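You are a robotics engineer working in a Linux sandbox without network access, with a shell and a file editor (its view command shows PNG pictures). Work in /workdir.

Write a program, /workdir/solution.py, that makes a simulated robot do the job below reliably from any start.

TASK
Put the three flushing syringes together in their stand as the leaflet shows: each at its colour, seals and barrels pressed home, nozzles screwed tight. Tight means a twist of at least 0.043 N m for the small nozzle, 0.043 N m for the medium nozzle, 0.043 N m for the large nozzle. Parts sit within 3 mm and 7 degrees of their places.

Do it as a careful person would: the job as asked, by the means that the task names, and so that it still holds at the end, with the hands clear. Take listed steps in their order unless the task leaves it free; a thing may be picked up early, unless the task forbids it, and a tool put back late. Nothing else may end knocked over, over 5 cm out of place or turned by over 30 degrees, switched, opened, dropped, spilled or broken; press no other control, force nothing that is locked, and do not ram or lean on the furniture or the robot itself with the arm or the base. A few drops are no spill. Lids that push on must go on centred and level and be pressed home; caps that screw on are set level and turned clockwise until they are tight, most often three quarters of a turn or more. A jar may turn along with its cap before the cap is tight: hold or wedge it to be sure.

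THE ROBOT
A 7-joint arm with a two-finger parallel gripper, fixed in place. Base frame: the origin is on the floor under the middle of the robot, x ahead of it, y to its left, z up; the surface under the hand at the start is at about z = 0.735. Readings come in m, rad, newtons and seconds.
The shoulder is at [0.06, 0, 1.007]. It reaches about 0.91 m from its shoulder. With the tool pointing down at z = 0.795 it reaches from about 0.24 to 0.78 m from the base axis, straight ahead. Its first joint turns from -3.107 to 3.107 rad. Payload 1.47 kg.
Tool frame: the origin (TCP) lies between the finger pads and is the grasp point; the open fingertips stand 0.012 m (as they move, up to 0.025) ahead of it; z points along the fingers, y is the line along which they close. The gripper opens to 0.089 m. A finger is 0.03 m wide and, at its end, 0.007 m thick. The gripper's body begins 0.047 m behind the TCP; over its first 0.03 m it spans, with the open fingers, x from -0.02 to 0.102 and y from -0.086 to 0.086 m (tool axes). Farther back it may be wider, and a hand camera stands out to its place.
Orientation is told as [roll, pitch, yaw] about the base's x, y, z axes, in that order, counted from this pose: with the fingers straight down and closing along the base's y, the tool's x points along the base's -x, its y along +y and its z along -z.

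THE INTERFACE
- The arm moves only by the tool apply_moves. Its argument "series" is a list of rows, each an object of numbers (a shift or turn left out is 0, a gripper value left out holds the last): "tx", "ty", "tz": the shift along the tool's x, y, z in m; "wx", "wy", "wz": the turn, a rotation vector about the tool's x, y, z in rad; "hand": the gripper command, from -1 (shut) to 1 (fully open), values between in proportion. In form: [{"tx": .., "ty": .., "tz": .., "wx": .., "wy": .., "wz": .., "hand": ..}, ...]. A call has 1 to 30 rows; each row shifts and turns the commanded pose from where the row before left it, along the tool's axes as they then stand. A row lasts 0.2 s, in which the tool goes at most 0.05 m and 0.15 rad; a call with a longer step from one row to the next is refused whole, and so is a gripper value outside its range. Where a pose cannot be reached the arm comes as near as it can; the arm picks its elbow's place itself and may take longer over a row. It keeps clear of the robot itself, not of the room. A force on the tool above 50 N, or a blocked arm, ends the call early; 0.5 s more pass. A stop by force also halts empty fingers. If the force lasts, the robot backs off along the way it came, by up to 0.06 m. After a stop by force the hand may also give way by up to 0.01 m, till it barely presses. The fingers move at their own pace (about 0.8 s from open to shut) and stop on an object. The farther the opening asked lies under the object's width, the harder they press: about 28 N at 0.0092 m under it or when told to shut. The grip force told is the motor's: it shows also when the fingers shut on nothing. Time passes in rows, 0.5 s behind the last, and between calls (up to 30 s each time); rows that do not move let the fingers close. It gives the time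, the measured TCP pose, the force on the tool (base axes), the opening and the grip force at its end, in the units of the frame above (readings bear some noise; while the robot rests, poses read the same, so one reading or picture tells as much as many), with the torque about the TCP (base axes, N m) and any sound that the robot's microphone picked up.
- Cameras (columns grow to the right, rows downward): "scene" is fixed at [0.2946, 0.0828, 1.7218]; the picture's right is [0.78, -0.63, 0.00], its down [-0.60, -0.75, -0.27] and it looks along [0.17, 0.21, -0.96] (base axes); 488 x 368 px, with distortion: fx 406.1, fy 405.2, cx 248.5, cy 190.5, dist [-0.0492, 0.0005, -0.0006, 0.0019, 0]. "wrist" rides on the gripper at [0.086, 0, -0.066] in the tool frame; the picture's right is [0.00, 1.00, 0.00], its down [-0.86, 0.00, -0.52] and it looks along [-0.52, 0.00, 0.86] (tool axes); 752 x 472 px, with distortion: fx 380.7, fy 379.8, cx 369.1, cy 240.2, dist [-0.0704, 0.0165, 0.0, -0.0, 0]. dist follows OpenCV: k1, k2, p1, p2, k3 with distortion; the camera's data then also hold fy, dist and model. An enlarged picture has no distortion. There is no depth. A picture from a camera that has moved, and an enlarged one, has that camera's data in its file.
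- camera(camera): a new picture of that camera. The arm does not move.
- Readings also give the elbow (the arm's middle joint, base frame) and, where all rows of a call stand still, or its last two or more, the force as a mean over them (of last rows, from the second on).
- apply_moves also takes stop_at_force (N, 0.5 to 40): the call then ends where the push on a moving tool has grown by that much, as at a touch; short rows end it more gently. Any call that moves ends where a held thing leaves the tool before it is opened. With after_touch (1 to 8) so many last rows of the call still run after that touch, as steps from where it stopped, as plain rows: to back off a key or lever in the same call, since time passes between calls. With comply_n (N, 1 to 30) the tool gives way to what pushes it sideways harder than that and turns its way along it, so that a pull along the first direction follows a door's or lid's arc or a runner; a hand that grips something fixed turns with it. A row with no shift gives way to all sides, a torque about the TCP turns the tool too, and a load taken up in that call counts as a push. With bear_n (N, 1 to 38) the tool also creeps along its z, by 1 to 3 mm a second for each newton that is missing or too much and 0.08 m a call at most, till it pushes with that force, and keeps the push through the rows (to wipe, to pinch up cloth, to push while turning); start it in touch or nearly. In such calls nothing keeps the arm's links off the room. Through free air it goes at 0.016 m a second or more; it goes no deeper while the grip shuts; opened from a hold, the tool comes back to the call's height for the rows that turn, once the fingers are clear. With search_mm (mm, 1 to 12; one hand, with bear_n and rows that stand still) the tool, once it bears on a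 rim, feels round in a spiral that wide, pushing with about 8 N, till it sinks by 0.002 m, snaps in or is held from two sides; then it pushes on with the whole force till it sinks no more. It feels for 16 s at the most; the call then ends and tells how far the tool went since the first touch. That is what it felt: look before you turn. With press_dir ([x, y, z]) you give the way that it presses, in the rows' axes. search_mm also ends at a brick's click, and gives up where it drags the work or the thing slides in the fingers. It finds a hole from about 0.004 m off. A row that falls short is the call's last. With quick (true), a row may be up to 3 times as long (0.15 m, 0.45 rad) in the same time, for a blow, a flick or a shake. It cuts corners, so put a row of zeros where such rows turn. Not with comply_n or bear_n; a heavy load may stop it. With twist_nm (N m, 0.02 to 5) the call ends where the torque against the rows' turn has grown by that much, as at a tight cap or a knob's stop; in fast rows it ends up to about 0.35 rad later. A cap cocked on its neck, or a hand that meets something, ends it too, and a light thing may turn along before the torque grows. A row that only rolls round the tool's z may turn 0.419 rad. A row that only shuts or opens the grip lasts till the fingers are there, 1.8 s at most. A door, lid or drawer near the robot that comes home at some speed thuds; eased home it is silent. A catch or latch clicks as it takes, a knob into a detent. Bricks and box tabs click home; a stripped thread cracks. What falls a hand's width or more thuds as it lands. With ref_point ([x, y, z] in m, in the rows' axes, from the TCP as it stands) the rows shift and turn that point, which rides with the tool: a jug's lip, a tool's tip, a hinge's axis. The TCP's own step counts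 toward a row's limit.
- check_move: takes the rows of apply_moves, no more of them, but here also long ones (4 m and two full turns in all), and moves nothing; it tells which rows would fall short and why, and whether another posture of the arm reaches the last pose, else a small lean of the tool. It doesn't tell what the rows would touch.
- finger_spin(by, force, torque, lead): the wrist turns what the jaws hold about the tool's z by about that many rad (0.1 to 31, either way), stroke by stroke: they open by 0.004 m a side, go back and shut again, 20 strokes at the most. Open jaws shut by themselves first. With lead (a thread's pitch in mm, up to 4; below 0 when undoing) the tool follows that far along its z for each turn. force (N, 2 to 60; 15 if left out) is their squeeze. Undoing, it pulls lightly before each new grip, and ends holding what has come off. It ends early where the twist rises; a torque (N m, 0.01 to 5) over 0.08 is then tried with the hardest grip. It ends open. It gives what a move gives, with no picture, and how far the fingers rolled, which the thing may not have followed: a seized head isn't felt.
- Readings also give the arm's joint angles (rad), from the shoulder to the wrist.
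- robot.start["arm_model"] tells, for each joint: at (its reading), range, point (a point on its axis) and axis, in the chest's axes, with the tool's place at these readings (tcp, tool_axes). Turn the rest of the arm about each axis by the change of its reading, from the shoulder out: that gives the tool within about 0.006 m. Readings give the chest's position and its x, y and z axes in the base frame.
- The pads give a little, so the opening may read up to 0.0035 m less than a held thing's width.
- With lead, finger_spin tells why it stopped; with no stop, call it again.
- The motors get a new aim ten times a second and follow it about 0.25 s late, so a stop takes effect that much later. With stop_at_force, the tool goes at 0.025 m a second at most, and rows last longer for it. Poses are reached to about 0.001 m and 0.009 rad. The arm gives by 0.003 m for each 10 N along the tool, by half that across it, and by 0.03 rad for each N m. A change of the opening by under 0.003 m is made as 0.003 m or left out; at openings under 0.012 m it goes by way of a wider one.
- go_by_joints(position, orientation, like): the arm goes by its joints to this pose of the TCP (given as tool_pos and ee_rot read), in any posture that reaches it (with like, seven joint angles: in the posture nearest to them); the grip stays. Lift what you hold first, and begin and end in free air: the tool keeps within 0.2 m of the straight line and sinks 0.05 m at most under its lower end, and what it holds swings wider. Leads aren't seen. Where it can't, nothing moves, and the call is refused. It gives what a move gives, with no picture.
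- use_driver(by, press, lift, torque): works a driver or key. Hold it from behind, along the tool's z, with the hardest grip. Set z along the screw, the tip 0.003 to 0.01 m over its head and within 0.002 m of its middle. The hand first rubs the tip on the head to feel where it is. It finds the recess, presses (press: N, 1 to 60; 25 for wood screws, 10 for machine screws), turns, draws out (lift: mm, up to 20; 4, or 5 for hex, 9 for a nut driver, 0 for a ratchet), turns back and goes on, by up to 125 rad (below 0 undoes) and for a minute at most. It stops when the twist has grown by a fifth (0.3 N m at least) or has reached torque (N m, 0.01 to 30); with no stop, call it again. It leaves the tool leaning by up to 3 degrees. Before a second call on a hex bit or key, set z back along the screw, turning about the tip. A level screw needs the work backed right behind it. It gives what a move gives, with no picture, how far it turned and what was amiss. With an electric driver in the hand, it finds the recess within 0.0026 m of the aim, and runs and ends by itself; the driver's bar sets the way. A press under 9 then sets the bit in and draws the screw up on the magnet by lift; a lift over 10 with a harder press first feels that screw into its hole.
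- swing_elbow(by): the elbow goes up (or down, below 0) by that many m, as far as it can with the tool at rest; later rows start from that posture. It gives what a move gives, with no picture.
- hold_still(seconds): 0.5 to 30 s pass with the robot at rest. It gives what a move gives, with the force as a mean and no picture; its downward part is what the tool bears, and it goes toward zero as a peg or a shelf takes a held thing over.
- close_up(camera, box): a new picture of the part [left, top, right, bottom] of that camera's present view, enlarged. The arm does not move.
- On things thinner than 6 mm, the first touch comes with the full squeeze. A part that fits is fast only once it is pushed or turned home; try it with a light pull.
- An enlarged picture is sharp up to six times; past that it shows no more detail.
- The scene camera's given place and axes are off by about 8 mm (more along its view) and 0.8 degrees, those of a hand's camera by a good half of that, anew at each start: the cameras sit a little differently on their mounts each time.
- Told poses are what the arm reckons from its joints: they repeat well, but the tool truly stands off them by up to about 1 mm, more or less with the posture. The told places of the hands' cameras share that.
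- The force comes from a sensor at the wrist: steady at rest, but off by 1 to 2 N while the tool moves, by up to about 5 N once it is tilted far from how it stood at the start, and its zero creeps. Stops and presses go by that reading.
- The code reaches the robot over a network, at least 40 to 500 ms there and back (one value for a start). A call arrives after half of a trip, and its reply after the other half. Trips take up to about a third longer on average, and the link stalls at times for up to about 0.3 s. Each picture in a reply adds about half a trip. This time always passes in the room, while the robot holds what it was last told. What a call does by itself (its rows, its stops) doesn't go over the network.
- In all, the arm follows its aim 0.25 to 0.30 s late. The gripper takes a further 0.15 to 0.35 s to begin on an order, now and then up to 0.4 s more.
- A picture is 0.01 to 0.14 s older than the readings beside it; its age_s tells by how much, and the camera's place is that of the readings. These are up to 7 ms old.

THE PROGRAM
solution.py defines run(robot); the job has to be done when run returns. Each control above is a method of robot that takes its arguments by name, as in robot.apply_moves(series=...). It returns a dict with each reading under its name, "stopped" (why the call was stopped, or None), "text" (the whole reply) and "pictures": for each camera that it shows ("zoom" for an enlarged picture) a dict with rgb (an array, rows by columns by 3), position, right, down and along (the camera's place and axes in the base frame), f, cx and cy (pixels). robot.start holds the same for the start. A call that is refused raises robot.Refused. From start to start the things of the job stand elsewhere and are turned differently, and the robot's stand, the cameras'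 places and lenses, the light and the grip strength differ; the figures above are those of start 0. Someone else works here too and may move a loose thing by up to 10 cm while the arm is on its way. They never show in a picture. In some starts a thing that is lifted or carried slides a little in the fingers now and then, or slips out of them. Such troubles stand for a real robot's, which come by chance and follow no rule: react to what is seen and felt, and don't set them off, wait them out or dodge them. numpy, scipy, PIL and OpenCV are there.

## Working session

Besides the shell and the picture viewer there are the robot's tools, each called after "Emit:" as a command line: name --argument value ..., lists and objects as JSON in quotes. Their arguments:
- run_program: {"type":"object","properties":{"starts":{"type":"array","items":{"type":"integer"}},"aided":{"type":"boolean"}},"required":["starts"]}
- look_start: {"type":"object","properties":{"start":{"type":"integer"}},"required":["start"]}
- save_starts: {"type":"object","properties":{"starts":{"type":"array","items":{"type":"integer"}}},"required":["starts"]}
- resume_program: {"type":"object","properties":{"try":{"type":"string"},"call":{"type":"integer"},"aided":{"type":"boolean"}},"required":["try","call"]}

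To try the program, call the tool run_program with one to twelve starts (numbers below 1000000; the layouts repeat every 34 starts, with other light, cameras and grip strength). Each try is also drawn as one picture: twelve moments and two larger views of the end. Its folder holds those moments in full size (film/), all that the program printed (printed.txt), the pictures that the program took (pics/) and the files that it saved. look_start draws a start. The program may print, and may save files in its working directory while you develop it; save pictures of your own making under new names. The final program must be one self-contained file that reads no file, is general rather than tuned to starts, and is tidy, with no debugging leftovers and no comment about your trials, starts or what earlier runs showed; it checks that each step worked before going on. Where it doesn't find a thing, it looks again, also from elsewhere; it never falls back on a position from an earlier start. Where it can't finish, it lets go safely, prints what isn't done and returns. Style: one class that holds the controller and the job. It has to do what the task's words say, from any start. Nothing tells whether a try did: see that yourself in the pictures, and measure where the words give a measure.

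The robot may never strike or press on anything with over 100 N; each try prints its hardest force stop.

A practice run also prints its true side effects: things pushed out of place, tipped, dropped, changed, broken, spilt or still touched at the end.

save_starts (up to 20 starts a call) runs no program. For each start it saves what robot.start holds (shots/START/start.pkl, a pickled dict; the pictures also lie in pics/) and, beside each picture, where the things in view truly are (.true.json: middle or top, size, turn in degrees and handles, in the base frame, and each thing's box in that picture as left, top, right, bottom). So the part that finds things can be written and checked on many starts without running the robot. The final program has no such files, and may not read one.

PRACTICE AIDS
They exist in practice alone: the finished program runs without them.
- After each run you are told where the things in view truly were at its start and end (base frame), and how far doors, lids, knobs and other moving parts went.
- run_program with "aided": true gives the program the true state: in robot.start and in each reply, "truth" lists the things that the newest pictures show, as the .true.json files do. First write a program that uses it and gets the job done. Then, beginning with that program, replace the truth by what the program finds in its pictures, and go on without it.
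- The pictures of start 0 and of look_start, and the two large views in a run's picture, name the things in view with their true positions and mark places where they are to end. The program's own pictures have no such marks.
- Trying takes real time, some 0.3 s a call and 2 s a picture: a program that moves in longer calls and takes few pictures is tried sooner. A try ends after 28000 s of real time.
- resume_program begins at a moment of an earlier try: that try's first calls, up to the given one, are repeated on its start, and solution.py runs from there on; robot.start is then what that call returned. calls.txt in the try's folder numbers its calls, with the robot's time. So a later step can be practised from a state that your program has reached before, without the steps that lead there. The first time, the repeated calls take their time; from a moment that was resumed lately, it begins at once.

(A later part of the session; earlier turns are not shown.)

Emit:
run_program --starts '[0]' --aided true

```text
start 0: the program ran to its end; ended at 224 s after 206 calls; force stops 0; side effects: syr barrel is still touched; syr nozzle is still touched; picture: runs/008_start0/film.png
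truly, at the start (base frame, m): syringe stand middle [0.441, 0.338, 0.745], turned -158.0 degrees; small plunger middle [0.303, 0.555, 0.789], turned -41.0 degrees; medium plunger middle [0.254, 0.498, 0.795], turned -41.0 degrees; large plunger middle [0.352, 0.612, 0.801], turned -41.0 degrees; small seal middle [0.412, 0.559, 0.745], turned -41.0 degrees; small barrel middle [0.6, 0.075, 0.788], turned -49.0 degrees; small nozzle middle [0.606, 0.183, 0.758], turned -49.0 degrees; medium seal middle [0.363, 0.503, 0.745], turned -41.0 degrees; medium barrel middle [0.714, 0.173, 0.793], turned -49.0 degrees; medium nozzle middle [0.549, 0.135, 0.758], turned -49.0 degrees; large seal middle [0.315, 0.446, 0.745], turned -41.0 degrees; large barrel middle [0.657, 0.124, 0.8], turned -49.0 degrees; large nozzle middle [0.663, 0.232, 0.758], turned -49.0 degrees; plunger tray middle [0.333, 0.529, 0.739], turned -41.0 degrees
truly, at the end (base frame, m): syringe stand middle [0.441, 0.338, 0.745], turned -158.0 degrees; small plunger middle [0.303, 0.555, 0.789], turned -41.0 degrees; medium plunger middle [0.433, 0.329, 0.8], turned -75.0 degrees; large plunger middle [0.352, 0.612, 0.801], turned -41.0 degrees; small seal middle [0.412, 0.559, 0.745], turned -41.0 degrees; small barrel middle [0.6, 0.076, 0.788], turned -49.0 degrees; small nozzle middle [0.607, 0.184, 0.758], turned -49.0 degrees; medium seal middle [0.473, 0.338, 0.763], turned -26.0 degrees; medium barrel middle [0.43, 0.33, 0.815], turned -64.0 degrees; medium nozzle middle [0.444, 0.33, 0.882], turned -68.0 degrees; large seal middle [0.315, 0.446, 0.745], turned -41.0 degrees; large barrel middle [0.657, 0.124, 0.8], turned -49.0 degrees; large nozzle middle [0.664, 0.232, 0.758], turned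 -49.0 degrees; plunger tray middle [0.333, 0.529, 0.739], turned -41.0 degrees; barrel tray middle [0.633, 0.153, 0.739], turned -49.0 degrees; leaflet middle [0.743, 0.449, 0.868], turned -42.0 degrees
llow a turn about the tool's z of": [4.363, -1.92]}
step t 212.7 p [444.6 331.  896.3] aim [444.9 330.5 897.1] r [0.005, 0.0, -1.189] F [0.0, 0.0, 0.6] T [0.0, 0.0, 0.0] gap 0.0172 28.0 None {"joints allow a turn about the tool's z of": [4.363, -1.92]}
step t 213.7 p [444.8 330.9 895.1] aim [444.9 330.5 896.1] r [0.005, 0.0, -1.189] F [0.1, 0.0, 0.4] T [0.01, 0.01, 0.0] gap 0.0172 27.5 None {"joints allow a turn about the tool's z of": [4.363, -1.92]}
step t 214.7 p [444.8 331.  894.2] aim [444.9 330.5 895.1] r [0.005, 0.0, -1.189] F [-0.2, 0.1, 0.6] T [-0.01, -0.03, 0.0] gap 0.0172 27.5 None {"joints allow a turn about the tool's z of": [4.363, -1.92]}
step t 215.7 p [444.7 331.  893. ] aim [444.9 330.5 894.1] r [0.005, 0.0, -1.189] F [0.3, 0.1, 0.4] T [-0.01, 0.04, 0.0] gap 0.0172 27.9 None {"joints allow a turn about the tool's z of": [4.363, -1.92]}
step t 216.7 p [444.4 330.8 892.1] aim [444.9 330.5 893.1] r [0.005, 0.0, -1.189] F [0.6, -0.2, 0.4] T [0.04, 0.09, 0.0] gap 0.0172 27.9 None {"joints allow a turn about the tool's z of": [4.363, -1.92]}
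step t 217.8 p [444.7 330.8 891. ] aim [444.9 330.5 892.1] r [0.005, 0.0, -1.189] F [0.2, -0.4, 0.4] T [0.06, 0.02, 0.0] gap 0.0172 27.6 None {"joints allow a turn about the tool's z of": [4.363, -1.92]}
step t 218.8 p [444.6 331.  890.2] aim [444.9 330.5 891.1] r [0.005, 0.0, -1.189] F [-0.3, -0.2, 0.6] T [0.03, -0.04, 0.0] gap 0.0172 28.2 None {"joints allow a turn about the tool's z of": [4.363, -1.92]}
step t 219.9 p [444.7 330.9 889.3] aim [444.9 330.5 890.1] r [0.005, 0.0, -1.189] F [-0.2, -0.2, 0.6] T [0.04, -0.02, 0.0] gap 0.0172 27.9 None {"joints allow a turn about the tool's z of": [4.363, -1.92]}
step t 220.9 p [444.7 331.2 888. ] aim [444.9 330.5 889.1] r [0.005, 0.0, -1.189] F [0.3, -0.1, 0.3] T [0.01, 0.04, 0.0] gap 0.0172 28.3 None {"joints allow a turn about the tool's z of": [4.363, -1.92]}
step t 221.9 p [444.6 330.8 887.2] aim [444.9 330.5 888.1] r [0.005, 0.0, -1.189] F [0.2, -0.1, 0.6] T [0.02, 0.02, 0.0] gap 0.0172 28.2 None {"joints allow a turn about the tool's z of": [4.363, -1.92]}
step t 222.9 p [444.6 330.9 887.3] aim [444.9 330.5 887.1] r [0.005, 0.0, -1.189] F [0.2, 0.0, 0.5] T [0.0, 0.03, 0.0] gap 0.0172 28.1 None {"joints allow a turn about the tool's z of": [4.363, -1.92]}
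step t 223.9 p [444.6 330.9 886.2] aim [444.9 330.5 886.1] r [0.005, 0.0, -1.189] F [0.1, -0.2, 0.9] T [0.04, 0.01, 0.0] gap 0.0172 27.8 None {"joints allow a turn about the tool's z of": [4.363, -1.92]}
```

```bash
cd /workdir; sed -e 's/step t//; s/ None {}//' runs/008_start0/printed.txt | cut -c1-220
```

```text
cal [3.3814 0.5263 8.975  1.3473 1.462  3.2496] [ 0.4412  0.3389 -2.7603] [np.float64(0.984313725490196), np.float64(1.0), np.float64(1.0), np.float64(1.0), np.float64(1.0)] [[ 0.1137  2.0367 -0.223 ]
 [ 0.0175  1.2884 -0.0873]
 [ 0.389   1.2359  0.1467]
 [ 0.1683  1.4055  1.0975]
 [ 0.6998  1.9118  0.1578]]
('plunger', 'medium') [0.2543 0.4986 0.7388] 0.8592233009708737
down t 30.2 p [253.5 499.1 842.4] aim [252.8 499.1 842.1] r [0.003, -0.003, -0.717] F [0.3, 0.0, 0.2] T [0.01, 0.04, 0.0] gap 0.0399 0.1 None {"joints allow a turn about the tool's z of": [4.538, -2.443]}
at grip [  0.3381  -0.0706 102.9991] 0.6979591836734694
shut t 32.1 p [253.5 499.  842.1] aim [252.8 499.1 842.1] r [0.003, -0.003, -0.717] F [0.4, -0.4, 0.5] T [0.06, 0.06, 0.0] gap 0.0195 28.2 None {'mean force': [0.27, -0.13, 0.39], "joints allow a turn about the tool's z 
   held shut False 2 [  0.28  -0.21 103.  ] 0.53
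   held shut False 3 [ -0.1   -0.24 103.89] 0.58
   held shut True 2 [  0.25  -0.26 103.  ] 0.59
   held shut True 3 [ -0.03  -0.27 103.58] 0.57
lift t 34.1 p [253.8 498.9 862.1] aim [252.8 499.1 862.1] r [-0.002, -0.002, -0.717] F [-0.2, 0.3, 0.1] T [-0.06, -0.04, 0.0] gap 0.0195 27.8 None {"joints allow a turn about the tool's z of": [4.538, -2.443]}
   held lift False 2 [  0.54  -0.2  103.  ] 0.61
   held lift False 3 [ -0.15  -0.3  103.67] 0.62
   held lift True 2 [  0.31  -0.26 102.71] 0.69
   held lift True 3 [  0.02  -0.26 103.38] 0.67
   held over False 2 [  0.9   -0.32 102.71] 0.46
   held over False 3 [  0.39  -0.21 103.37] 0.51
   held over True 2 [  0.3   -0.26 102.91] 0.65
   held over True 3 [  0.06  -0.26 103.42] 0.63
stand [ 0.441   0.3389 -2.7601] 0.943609022556391
centre [-0.3302  0.1017  0.    ]
 44.9 p [444.8 331.4 859.5] aim [444.2 331.4 859.9] r [0.0, 0.002, -1.188] F [-0.1, 0.1, -0.3] T [-0.01, -0.02, 0.0] gap 0.0195 27.7 None {"joints allow a turn about the tool's z of": [4.887, -1.92]}
 45.9 p [445.  331.4 858.7] aim [444.2 331.4 857.9] r [0.0, 0.002, -1.188] F [0.1, 0.0, 0.0] T [0.0, 0.01, 0.0] gap 0.0195 27.8 None {"joints allow a turn about the tool's z of": [4.887, -1.92]}
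 46.9 p [444.8 331.3 856.5] aim [444.2 331.4 855.9] r [0.0, 0.002, -1.188] F [0.1, -0.1, -0.2] T [0.01, 0.02, 0.0] gap 0.0195 27.5 None {"joints allow a turn about the tool's z of": [4.887, -1.92]}
 47.9 p [444.9 331.4 854.3] aim [444.2 331.4 853.9] r [0.0, 0.002, -1.188] F [0.0, 0.2, 0.0] T [-0.04, 0.0, 0.0] gap 0.0195 28.2 None {"joints allow a turn about the tool's z of": [4.887, -1.92]}
 48.9 p [445.1 331.2 852.3] aim [444.2 331.4 851.9] r [0.0, 0.002, -1.188] F [0.0, 0.0, -0.2] T [0.0, 0.0, 0.01] gap 0.0195 28.1 None {"joints allow a turn about the tool's z of": [4.887, -1.92]}
 49.9 p [444.8 331.3 850. ] aim [444.2 331.4 849.9] r [0.0, 0.002, -1.188] F [0.1, 0.0, -0.1] T [0.0, 0.01, 0.0] gap 0.0195 28.0 None {"joints allow a turn about the tool's z of": [4.887, -1.92]}
 50.9 p [445.  331.  847.5] aim [444.2 331.4 847.9] r [0.0, 0.002, -1.188] F [0.0, -0.1, 0.0] T [0.02, 0.0, 0.0] gap 0.0195 27.8 None {"joints allow a turn about the tool's z of": [4.887, -1.92]}
 51.9 p [445.  331.  846.5] aim [444.2 331.4 845.9] r [0.0, 0.002, -1.188] F [0.0, -0.2, 0.0] T [0.04, -0.01, 0.0] gap 0.0195 27.9 None {"joints allow a turn about the tool's z of": [4.887, -1.92]}
 52.9 p [445.2 331.3 846. ] aim [444.2 331.4 843.9] r [0.0, 0.002, -1.188] F [-0.6, -0.3, 3.2] T [-0.02, 0.0, 0.0] gap 0.0195 27.5 None {"joints allow a turn about the tool's z of": [4.887, -1.92]}
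 53.9 p [445.  331.9 846. ] aim [444.2 331.4 841.9] r [-0.002, 0.002, -1.188] F [-2.2, -1.8, 8.2] T [-0.11, 0.18, -0.01] gap 0.0195 27.4 None {"joints allow a turn about the tool's z of": [4.887, -1.92]}
 54.9 p [445.  331.9 846. ] aim [444.2 331.4 839.9] r [0.002, 0.002, -1.188] F [-2.8, -2.1, 10.8] T [-0.09, 0.13, -0.01] gap 0.0195 27.8 None {"joints allow a turn about the tool's z of": [4.887, -1.92]}
back t 55.9 p [445.7 331.3 848.9] aim [445.  331.9 849. ] r [-0.002, 0.002, -1.188] F [-0.7, -0.2, -0.1] T [0.03, 0.04, 0.0] gap 0.0195 27.9 None {"joints allow a turn about the tool's z of": [4.887, -1.92]}
('seal', 'medium') [0.3638 0.5037 0.7388] 0.9875
down t 70.2 p [363.9 504.  766. ] aim [362.5 503.7 766.3] r [0.0, 0.002, 0.527] F [0.1, 0.2, 0.4] T [-0.02, 0.01, 0.0] gap 0.0428 0.1 None {"joints allow a turn about the tool's z of": [6.283, -0.873]}
at grip [ 0.1809 -0.2819 27.2696] 1.0
shut t 73.2 p [363.8 504.1 766.3] aim [362.5 503.7 766.3] r [0.0, 0.002, 0.527] F [-0.1, -0.1, 0.4] T [0.02, -0.01, 0.0] gap 0.0212 27.6 None {'mean force': [0.12, -0.02, 0.33], "joints allow a turn about the tool's z of
   held shut False 2 [ 0.51 -1.25 27.27] 0.73
   held shut False 3 [-1.3  -0.59 29.05] 0.86
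   held shut True 2 [ 0.25  0.1  27.27] 0.58
   held shut True 3 [-0.76 -0.33 28.34] 0.72
lift t 75.1 p [363. 503. 786.] aim [362.5 503.7 786.3] r [0.0, 0.002, 0.527] F [-0.2, -0.2, 0.2] T [0.02, -0.03, 0.0] gap 0.0212 27.8 None {"joints allow a turn about the tool's z of": [6.283, -0.873]}
   held lift False 2 [ 0.37 -1.44 27.27] 0.68
   held lift False 3 [-1.49 -0.65 29.23] 0.88
   held lift True 2 [ 0.42 -1.07 27.07] 0.58
   held lift True 3 [-0.86 -0.5  28.42] 0.7
   held over False 2 [ 0.46 -1.39 27.07] 0.68
   held over False 3 [-1.1  -0.86 28.66] 0.77
   held over True 2 [-0.   -0.87 27.46] 0.62
   held over True 3 [-0.44 -0.74 27.88] 0.64
stand [ 0.4412  0.3389 -2.7605] 0.9661654135338346
plunger [ 1.0434 -2.0981 -2.4664] 0.7931034482758621
centre [ 0.3854 -0.2062  0.    ]
 88.7 p [445.3 330.3 885.1] aim [444.6 330.  884.8] r [-0.002, 0.002, -1.187] F [-0.2, 0.2, 0.2] T [-0.02, -0.03, 0.01] gap 0.0231 27.5 None {"joints allow a turn about the tool's z of": [4.887, -1.745]}
 89.7 p [445.5 330.1 884.1] aim [444.6 330.  883.8] r [-0.002, 0.002, -1.187] F [-0.2, -0.2, 0.3] T [0.04, -0.04, 0.01] gap 0.0231 27.9 None {"joints allow a turn about the tool's z of": [4.887, -1.745]}
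 90.7 p [445.5 329.9 882.9] aim [444.6 330.  882.8] r [-0.002, 0.002, -1.187] F [-0.2, -0.2, 0.4] T [0.03, -0.03, 0.0] gap 0.0231 27.8 None {"joints allow a turn about the tool's z of": [4.887, -1.745]}
 91.7 p [445.4 330.  881.9] aim [444.6 330.  881.8] r [-0.002, 0.002, -1.187] F [-0.4, -0.1, -0.1] T [0.02, -0.06, 0.0] gap 0.0231 27.4 None {"joints allow a turn about the tool's z of": [4.887, -1.745]}
 92.7 p [445.7 330.  880.9] aim [444.6 330.  880.8] r [-0.002, 0.002, -1.187] F [0.0, -0.1, 0.3] T [0.03, 0.0, 0.01] gap 0.0231 28.4 None {"joints allow a turn about the tool's z of": [4.887, -1.745]}
 93.7 p [445.7 330.  881. ] aim [444.6 330.  879.8] r [-0.002, 0.002, -1.187] F [-0.2, 0.0, 0.2] T [0.01, -0.03, 0.0] gap 0.0231 28.0 None {"joints allow a turn about the tool's z of": [4.887, -1.745]}
 94.8 p [445.7 330.3 880.2] aim [444.6 330.  878.8] r [-0.002, 0.002, -1.187] F [0.0, 0.2, 1.7] T [0.02, 0.03, 0.0] gap 0.0231 27.8 None {"joints allow a turn about the tool's z of": [4.887, -1.745]}
 95.8 p [445.7 330.4 880.1] aim [444.6 330.  877.8] r [0.0, 0.002, -1.187] F [-0.3, 0.2, 2.7] T [0.05, -0.01, 0.0] gap 0.0231 28.4 None {"joints allow a turn about the tool's z of": [4.887, -1.745]}
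 97.0 p [445.1 330.  877.5] aim [444.6 330.  876.8] r [-0.003, 0.002, -1.187] F [0.1, 0.0, 0.0] T [0.01, 0.01, 0.0] gap 0.0231 27.7 None {"joints allow a turn about the tool's z of": [4.887, -1.745]}
 98.2 p [445.4 330.4 877.2] aim [444.6 330.  875.8] r [0.0, 0.002, -1.187] F [-0.1, 0.2, 2.2] T [0.04, 0.0, 0.0] gap 0.0231 28.3 None {"joints allow a turn about the tool's z of": [4.887, -1.92]}
 99.2 p [445.6 330.8 876.9] aim [444.6 330.  874.8] r [0.0, 0.003, -1.187] F [-0.6, -0.1, 4.1] T [0.09, -0.01, 0.0] gap 0.0231 27.8 None {"joints allow a turn about the tool's z of": [4.887, -1.92]}
 100.2 p [445.6 330.8 876.9] aim [444.6 330.  873.8] r [0.0, 0.002, -1.187] F [-0.4, 0.2, 4.0] T [0.05, 0.01, 0.0] gap 0.0231 27.7 None {"joints allow a turn about the tool's z of": [4.887, -1.92]}
 101.2 p [445.5 330.8 876.8] aim [444.6 330.  872.8] r [0.002, 0.003, -1.187] F [-0.4, 0.0, 5.8] T [0.06, 0.01, 0.0] gap 0.0231 28.1 None {"joints allow a turn about the tool's z of": [4.887, -1.92]}
 102.2 p [445.7 330.9 876.7] aim [444.6 330.  871.8] r [0.002, 0.003, -1.187] F [-0.8, -0.3, 6.9] T [0.06, 0.0, 0.0] gap 0.0231 27.9 None {"joints allow a turn about the tool's z of": [4.887, -1.92]}
 103.2 p [446.  331.2 876.7] aim [444.6 330.  870.8] r [0.003, 0.003, -1.187] F [-1.1, -0.6, 8.5] T [0.05, 0.01, 0.0] gap 0.0231 28.2 None {"joints allow a turn about the tool's z of": [4.887, -1.92]}
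 104.2 p [446.5 331.4 876.8] aim [444.6 330.  869.8] r [0.003, 0.003, -1.187] F [-1.5, -1.0, 10.1] T [0.04, 0.04, 0.0] gap 0.0231 27.6 None {"joints allow a turn about the tool's z of": [4.887, -1.92]}
 105.2 p [446.6 331.4 876.8] aim [444.6 330.  868.8] r [0.003, 0.005, -1.187] F [-1.3, -0.9, 11.6] T [0.03, 0.09, 0.0] gap 0.0231 27.9 None {"joints allow a turn about the tool's z of": [4.887, -1.92]}
 106.2 p [446.8 331.5 876.7] aim [444.6 330.  867.8] r [0.005, 0.005, -1.187] F [-1.9, -1.2, 12.8] T [0.04, 0.06, -0.01] gap 0.0231 27.9 None {"joints allow a turn about the tool's z of": [4.887, -1.92]}
 107.2 p [447.8 331.4 876.7] aim [444.6 330.  866.8] r [0.007, 0.005, -1.189] F [-1.4, -1.4, 14.0] T [-0.02, 0.05, 0.0] gap 0.0231 27.8 None {"joints allow a turn about the tool's z of": [4.887, -1.92]}
 108.2 p [447.8 331.4 876.6] aim [444.6 330.  865.8] r [0.009, 0.005, -1.189] F [-1.2, -1.6, 15.8] T [0.01, 0.07, 0.0] gap 0.0231 28.0 None {"joints allow a turn about the tool's z of": [4.887, -1.92]}
 109.2 p [448.1 331.6 876.6] aim [444.6 330.  864.8] r [0.009, 0.007, -1.189] F [-1.2, -1.9, 16.8] T [0.01, 0.09, 0.0] gap 0.0231 27.8 None {"joints allow a turn about the tool's z of": [4.887, -1.92]}
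 110.2 p [448.2 332.6 876.8] aim [444.6 330.  863.8] r [0.011, 0.007, -1.189] F [-2.1, -2.0, 18.5] T [0.08, 0.07, 0.0] gap 0.0231 27.8 None {"joints allow a turn about the tool's z of": [4.887, -1.92]}
 111.3 p [448.3 332.4 876.8] aim [444.6 330.  862.8] r [0.011, 0.007, -1.187] F [-1.9, -1.5, 19.7] T [0.01, 0.16, 0.0] gap 0.0231 27.6 None {"joints allow a turn about the tool's z of": [4.887, -1.92]}
 112.3 p [448.4 332.7 876.7] aim [444.6 330.  861.8] r [0.012, 0.007, -1.188] F [-2.2, -2.1, 21.2] T [0.02, 0.08, 0.0] gap 0.0231 27.6 None {"joints allow a turn about the tool's z of": [4.887, -1.92]}
 113.4 p [449.2 332.8 876.4] aim [444.6 330.  860.8] r [0.014, 0.007, -1.187] F [-2.2, -1.8, 22.5] T [-0.01, 0.11, 0.0] gap 0.0231 28.4 None {"joints allow a turn about the tool's z of": [4.887, -1.92]}
 114.4 p [449.1 332.9 876.3] aim [444.6 330.  859.8] r [0.016, 0.007, -1.187] F [-2.1, -2.0, 24.0] T [0.02, 0.07, 0.0] gap 0.0231 28.1 None {"joints allow a turn about the tool's z of": [4.887, -1.92]}
back t 115.8 p [450.1 332.5 884.6] aim [449.1 332.9 884.3] r [-0.002, 0.002, -1.189] F [-0.5, -0.2, -0.5] T [0.04, -0.07, 0.0] gap 0.0231 28.5 None {"joints allow a turn about the tool's z of": [4.887, -1.745]}
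('barrel', 'medium') [0.7138 0.1742 0.7388] 0.4864864864864865
down t 131.5 p [714.1 174.7 834. ] aim [719.8 171.1 833.1] r [-0.002, -0.002, -0.866] F [-0.1, -0.4, 0.2] T [0.06, -0.02, 0.0] gap 0.0483 0.0 None {"joints allow a turn about the tool's z of": [5.411, -1.222]}
at grip [ 0.3553 -0.1195 95.1434] 0.43157894736842106
shut t 133.5 p [714.1 174.6 833.9] aim [719.8 171.1 833.1] r [-0.002, -0.002, -0.866] F [0.0, -0.3, 0.4] T [0.04, 0.01, 0.0] gap 0.0275 28.6 None {'mean force': [-0.1, -0.39, 0.27], "joints allow a turn about the tool's 
   held shut False 2 [ 0.28  0.3  95.14] 0.39
   held shut False 3 [ 1.63  0.14 91.51] 0.7
   held shut True 2 [ 0.19 -0.21 95.15] 0.38
   held shut True 3 [ 1.67  0.21 91.57] 0.62
lift t 135.6 p [714.  173.9 853.6] aim [719.8 171.1 853.1] r [-0.002, -0.002, -0.866] F [0.5, -0.1, 0.5] T [0.03, 0.07, 0.01] gap 0.0275 27.5 None {"joints allow a turn about the tool's z of": [5.411, -1.047]}
   held lift False 2 [ 0.37  0.18 95.15] 0.38
   held lift False 3 [ 1.71  0.05 91.49] 0.68
   held lift True 2 [ 0.44  0.13 94.94] 0.28
   held lift True 3 [ 1.75  0.16 91.41] 0.68
   held over False 2 [ 0.21  0.01 94.94] 0.42
   held over False 3 [ 1.48 -0.05 91.73] 0.64
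   held over True 2 [ 0.31 -0.17 95.05] 0.31
   held over True 3 [ 1.69  0.11 91.33] 0.64
stand [ 0.4411  0.3389 -2.7603] 0.9360902255639098
plunger [ 0.2196 -0.3154 -1.0719] 0.5952380952380952
centre [ 0.4599 -0.0532  0.    ]
 150.0 p [443.9 330.9 949.1] aim [449.1 324.6 958.3] r [0.002, 0.003, -1.199] F [0.2, -0.2, -0.3] T [0.04, 0.02, 0.01] gap 0.0275 28.0 None {"joints allow a turn about the tool's z of": [4.189, -1.745]}
 151.0 p [443.8 331.  947. ] aim [449.1 324.6 956.3] r [0.002, 0.003, -1.199] F [0.0, -0.1, 0.2] T [0.02, -0.01, 0.01] gap 0.0275 28.0 None {"joints allow a turn about the tool's z of": [4.363, -1.745]}
 152.0 p [443.3 330.3 944.8] aim [449.1 324.6 954.3] r [0.002, 0.003, -1.199] F [0.2, -0.1, 0.3] T [0.03, 0.04, 0.0] gap 0.0275 27.7 None {"joints allow a turn about the tool's z of": [4.363, -1.745]}
 153.0 p [443.6 330.4 942.6] aim [449.1 324.6 952.3] r [0.002, 0.003, -1.199] F [0.4, -0.3, 0.2] T [0.05, 0.05, 0.01] gap 0.0275 27.8 None {"joints allow a turn about the tool's z of": [4.363, -1.745]}
 154.0 p [443.4 330.3 941.9] aim [449.1 324.6 950.3] r [0.002, 0.003, -1.199] F [0.2, -0.5, 0.0] T [0.09, 0.03, 0.0] gap 0.0275 27.8 None {"joints allow a turn about the tool's z of": [4.363, -1.745]}
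 155.0 p [443.5 330.5 939.5] aim [449.1 324.6 948.3] r [0.002, 0.003, -1.199] F [0.2, -0.4, 0.2] T [0.07, 0.02, 0.0] gap 0.0275 27.9 None {"joints allow a turn about the tool's z of": [4.363, -1.745]}
 156.0 p [443.6 330.3 936.9] aim [449.1 324.6 946.3] r [0.002, 0.003, -1.199] F [0.0, -0.2, 0.2] T [0.03, -0.01, 0.0] gap 0.0275 28.2 None {"joints allow a turn about the tool's z of": [4.363, -1.745]}
 157.0 p [443.6 330.4 934.8] aim [449.1 324.6 944.3] r [0.002, 0.003, -1.199] F [0.0, 0.2, 0.3] T [-0.02, -0.01, 0.01] gap 0.0275 27.9 None {"joints allow a turn about the tool's z of": [4.363, -1.745]}
 158.0 p [444.2 330.8 925.1] aim [449.1 324.6 934.3] r [0.002, 0.003, -1.199] F [0.0, -0.1, 0.1] T [0.03, -0.01, 0.0] gap 0.0275 27.9 None {"joints allow a turn about the tool's z of": [4.363, -1.745]}
 159.0 p [444.  330.3 915.2] aim [449.1 324.6 924.3] r [0.002, 0.003, -1.199] F [-0.1, -0.3, 0.4] T [0.05, -0.01, 0.01] gap 0.0275 27.9 None {"joints allow a turn about the tool's z of": [4.363, -1.92]}
 160.0 p [444.1 330.6 905. ] aim [449.1 324.6 914.3] r [0.002, 0.003, -1.199] F [0.3, -0.1, 0.0] T [0.03, 0.05, 0.0] gap 0.0275 27.9 None {"joints allow a turn about the tool's z of": [4.363, -1.92]}
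 161.0 p [444.2 330.4 895.2] aim [449.1 324.6 904.3] r [0.002, 0.003, -1.199] F [0.6, -0.2, 0.2] T [0.03, 0.08, 0.01] gap 0.0275 28.0 None {"joints allow a turn about the tool's z of": [4.363, -1.92]}
 162.0 p [444.3 330.7 885.5] aim [449.1 324.6 894.3] r [0.002, 0.003, -1.199] F [0.4, 0.0, 0.0] T [0.01, 0.05, 0.01] gap 0.0275 28.2 None {"joints allow a turn about the tool's z of": [4.363, -1.92]}
 163.0 p [444.5 330.3 875.8] aim [449.1 324.6 884.3] r [0.004, 0.003, -1.199] F [0.0, 0.0, 0.1] T [0.02, 0.0, 0.01] gap 0.0275 27.7 None {"joints allow a turn about the tool's z of": [4.363, -1.92]}
 164.0 p [444.3 330.2 865.1] aim [449.1 324.6 874.3] r [0.002, 0.003, -1.199] F [0.2, -0.6, 0.0] T [0.1, 0.03, 0.0] gap 0.0275 27.8 None {"joints allow a turn about the tool's z of": [4.363, -1.92]}
 165.0 p [444.6 330.2 864.7] aim [449.1 324.6 872.3] r [0.004, 0.002, -1.199] F [-0.4, -0.8, 3.2] T [0.02, 0.02, 0.0] gap 0.0275 27.7 None {"joints allow a turn about the tool's z of": [4.363, -1.92]}
 166.1 p [445.1 330.6 864.6] aim [449.1 324.6 870.3] r [0.002, 0.002, -1.199] F [-1.0, -1.3, 5.6] T [-0.03, 0.08, -0.01] gap 0.0275 27.8 None {"joints allow a turn about the tool's z of": [4.363, -1.92]}
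 167.1 p [444.4 331.1 862.3] aim [449.1 324.6 868.3] r [0.006, 0.002, -1.199] F [-0.9, -1.0, 6.6] T [-0.05, -0.05, -0.02] gap 0.0275 28.0 None {"joints allow a turn about the tool's z of": [4.363, -1.92]}
 168.1 p [444.5 331.1 862.2] aim [449.1 324.6 866.3] r [0.007, 0.002, -1.199] F [-1.9, -1.5, 9.4] T [0.01, -0.08, -0.02] gap 0.0275 28.1 None {"joints allow a turn about the tool's z of": [4.887, -1.92]}
 169.1 p [444.9 331.5 862.1] aim [449.1 324.6 864.3] r [0.007, 0.002, -1.199] F [-2.7, -2.0, 12.9] T [-0.09, 0.0, -0.03] gap 0.0275 27.9 None {"joints allow a turn about the tool's z of": [4.887, -1.92]}
 170.1 p [445.6 331.9 862.1] aim [449.1 324.6 862.3] r [0.007, 0.0, -1.199] F [-3.4, -2.8, 16.2] T [-0.2, 0.12, -0.04] gap 0.0275 28.1 None {"joints allow a turn about the tool's z of": [4.887, -1.92]}
 171.1 p [446.  332.2 862. ] aim [449.1 324.6 860.3] r [0.011, 0.002, -1.199] F [-4.3, -2.6, 19.3] T [-0.21, -0.02, -0.04] gap 0.0275 28.3 None {"joints allow a turn about the tool's z of": [4.887, -1.92]}
 172.1 p [446.2 332.4 862. ] aim [449.1 324.6 858.3] r [0.014, 0.002, -1.199] F [-4.4, -2.5, 21.8] T [-0.19, -0.05, -0.04] gap 0.0275 27.8 None {"joints allow a turn about the tool's z of": [4.887, -1.92]}
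 173.1 p [446.4 333.1 861.9] aim [449.1 324.6 856.3] r [0.018, 0.0, -1.201] F [-3.8, -3.4, 23.4] T [-0.21, -0.07, -0.05] gap 0.0275 28.0 None {"joints allow a turn about the tool's z of": [4.887, -1.92]}
 174.1 p [446.9 333.2 861.8] aim [449.1 324.6 854.3] r [0.019, 0.002, -1.199] F [-4.5, -3.3, 26.1] T [-0.15, 0.0, -0.04] gap 0.0275 28.4 None {"joints allow a turn about the tool's z of": [4.887, -1.92]}
 175.1 p [447.4 333.8 861.8] aim [449.1 324.6 852.3] r [0.021, 0.0, -1.201] F [-5.3, -4.1, 29.1] T [-0.28, -0.05, -0.06] gap 0.0275 27.8 None {"joints allow a turn about the tool's z of": [4.887, -1.92]}
 176.1 p [447.4 334.6 861.4] aim [449.1 324.6 850.3] r [0.023, -0.002, -1.203] F [-5.5, -4.1, 32.2] T [-0.27, 0.02, -0.04] gap 0.0275 27.8 None {"joints allow a turn about the tool's z of": [4.887, -1.92]}
 177.1 p [447.7 335.4 861.3] aim [449.1 324.6 848.3] r [0.021, 0.002, -1.201] F [-7.6, -4.3, 35.2] T [-0.21, 0.11, -0.04] gap 0.0275 27.8 None {"joints allow a turn about the tool's z of": [4.887, -1.92]}
back t 178.5 p [442.7 340.5 862.1] aim [447.7 335.4 869.3] r [0.0, -0.009, -1.203] F [-0.7, -2.4, 6.0] T [-0.17, 0.0, -0.03] gap 0.0275 28.2 None {"joints allow a turn about the tool's z of": [4.363, -1.92]}
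('nozzle', 'medium') [0.5494 0.1355 0.7388] 0.6625
down t 192.6 p [549.9 136.  763.4] aim [549.9 136.  763.4] r [0.003, 0.0, -0.864] F [0.0, -0.5, 1.4] T [0.05, 0.06, 0.01] gap 0.038 0.1 stopped in row 2: the force on the tool changed by as much as was asked; the command
at grip [ 0.5034 -0.6929 24.6112] 0.6153846153846154
shut t 194.6 p [549.8 135.9 764.2] aim [549.9 136.  763.4] r [0.003, 0.0, -0.864] F [0.0, -0.8, 2.6] T [0.03, 0.02, 0.02] gap 0.0172 27.7 None {'mean force': [-0.2, -0.62, 1.82], "joints allow a turn about the tool's z o
   held shut False 2 [ 2.02 -0.54 24.61] 0.33
   held shut False 3 [-0.62 -0.54 26.16] 0.45
   held shut True 2 [ 1.92 -0.55 24.62] 0.48
   held shut True 3 [-0.35 -0.56 25.91] 0.57
lift t 196.6 p [548.7 135.5 783.1] aim [549.9 136.  783.4] r [0.003, 0.0, -0.864] F [0.2, -0.5, 0.4] T [0.09, 0.02, 0.0] gap 0.0172 27.8 None {"joints allow a turn about the tool's z of": [5.76, -1.745]}
   held lift False 2 [ 2.24 -0.6  24.62] 0.48
   held lift False 3 [-0.05 -0.65 25.98] 0.81
   held lift True 2 [ 1.34 -0.45 24.53] 0.52
   held lift True 3 [ 0.52 -0.57 25.51] 0.84
   held over False 2 [ 2.07 -0.42 24.53] 0.43
   held over False 3 [-3.04 -0.76 27.42] 0.87
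   held over True 2 [ 0.96 -0.54 24.82] 0.56
   held over True 3 [-1.93 -0.69 26.34] 0.7
stand [ 0.4412  0.3388 -2.7604] 0.8721804511278195
plunger [0. 0. 0.] 0.0
centre [ 0.0231 -0.1431  0.    ]
 208.6 p [445.1 331.1 900.6] aim [444.9 330.5 901.1] r [0.005, 0.0, -1.189] F [0.3, 0.0, 0.4] T [0.0, 0.05, 0.0] gap 0.0172 28.1 None {"joints allow a turn about the tool's z of": [4.363, -1.92]}
 209.6 p [444.8 331.1 899.4] aim [444.9 330.5 900.1] r [0.005, 0.0, -1.189] F [0.4, 0.1, 0.5] T [-0.01, 0.05, 0.01] gap 0.0172 28.2 None {"joints allow a turn about the tool's z of": [4.363, -1.92]}
 210.6 p [444.8 331.1 898.5] aim [444.9 330.5 899.1] r [0.005, 0.0, -1.189] F [0.2, 0.0, 0.5] T [0.0, 0.02, 0.01] gap 0.0172 27.6 None {"joints allow a turn about the tool's z of": [4.363, -1.92]}
 211.6 p [444.6 331.  897.4] aim [444.9 330.5 898.1] r [0.005, 0.0, -1.189] F [0.2, 0.1, 0.3] T [0.0, 0.02, 0.0] gap 0.0172 27.8 None {"joints allow a turn about the tool's z of": [4.363, -1.92]}
 212.7 p [444.6 331.  896.3] aim [444.9 330.5 897.1] r [0.005, 0.0, -1.189] F [0.0, 0.0, 0.6] T [0.0, 0.0, 0.0] gap 0.0172 28.0 None {"joints allow a turn about the tool's z of": [4.363, -1.92]}
 213.7 p [444.8 330.9 895.1] aim [444.9 330.5 896.1] r [0.005, 0.0, -1.189] F [0.1, 0.0, 0.4] T [0.01, 0.01, 0.0] gap 0.0172 27.5 None {"joints allow a turn about the tool's z of": [4.363, -1.92]}
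 214.7 p [444.8 331.  894.2] aim [444.9 330.5 895.1] r [0.005, 0.0, -1.189] F [-0.2, 0.1, 0.6] T [-0.01, -0.03, 0.0] gap 0.0172 27.5 None {"joints allow a turn about the tool's z of": [4.363, -1.92]}
 215.7 p [444.7 331.  893. ] aim [444.9 330.5 894.1] r [0.005, 0.0, -1.189] F [0.3, 0.1, 0.4] T [-0.01, 0.04, 0.0] gap 0.0172 27.9 None {"joints allow a turn about the tool's z of": [4.363, -1.92]}
 216.7 p [444.4 330.8 892.1] aim [444.9 330.5 893.1] r [0.005, 0.0, -1.189] F [0.6, -0.2, 0.4] T [0.04, 0.09, 0.0] gap 0.0172 27.9 None {"joints allow a turn about the tool's z of": [4.363, -1.92]}
 217.8 p [444.7 330.8 891. ] aim [444.9 330.5 892.1] r [0.005, 0.0, -1.189] F [0.2, -0.4, 0.4] T [0.06, 0.02, 0.0] gap 0.0172 27.6 None {"joints allow a turn about the tool's z of": [4.363, -1.92]}
 218.8 p [444.6 331.  890.2] aim [444.9 330.5 891.1] r [0.005, 0.0, -1.189] F [-0.3, -0.2, 0.6] T [0.03, -0.04, 0.0] gap 0.0172 28.2 None {"joints allow a turn about the tool's z of": [4.363, -1.92]}
 219.9 p [444.7 330.9 889.3] aim [444.9 330.5 890.1] r [0.005, 0.0, -1.189] F [-0.2, -0.2, 0.6] T [0.04, -0.02, 0.0] gap 0.0172 27.9 None {"joints allow a turn about the tool's z of": [4.363, -1.92]}
 220.9 p [444.7 331.2 888. ] aim [444.9 330.5 889.1] r [0.005, 0.0, -1.189] F [0.3, -0.1, 0.3] T [0.01, 0.04, 0.0] gap 0.0172 28.3 None {"joints allow a turn about the tool's z of": [4.363, -1.92]}
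 221.9 p [444.6 330.8 887.2] aim [444.9 330.5 888.1] r [0.005, 0.0, -1.189] F [0.2, -0.1, 0.6] T [0.02, 0.02, 0.0] gap 0.0172 28.2 None {"joints allow a turn about the tool's z of": [4.363, -1.92]}
 222.9 p [444.6 330.9 887.3] aim [444.9 330.5 887.1] r [0.005, 0.0, -1.189] F [0.2, 0.0, 0.5] T [0.0, 0.03, 0.0] gap 0.0172 28.1 None {"joints allow a turn about the tool's z of": [4.363, -1.92]}
 223.9 p [444.6 330.9 886.2] aim [444.9 330.5 886.1] r [0.005, 0.0, -1.189] F [0.1, -0.2, 0.9] T [0.04, 0.01, 0.0] gap 0.0172 27.8 None {"joints allow a turn about the tool's z of": [4.363, -1.92]}
```

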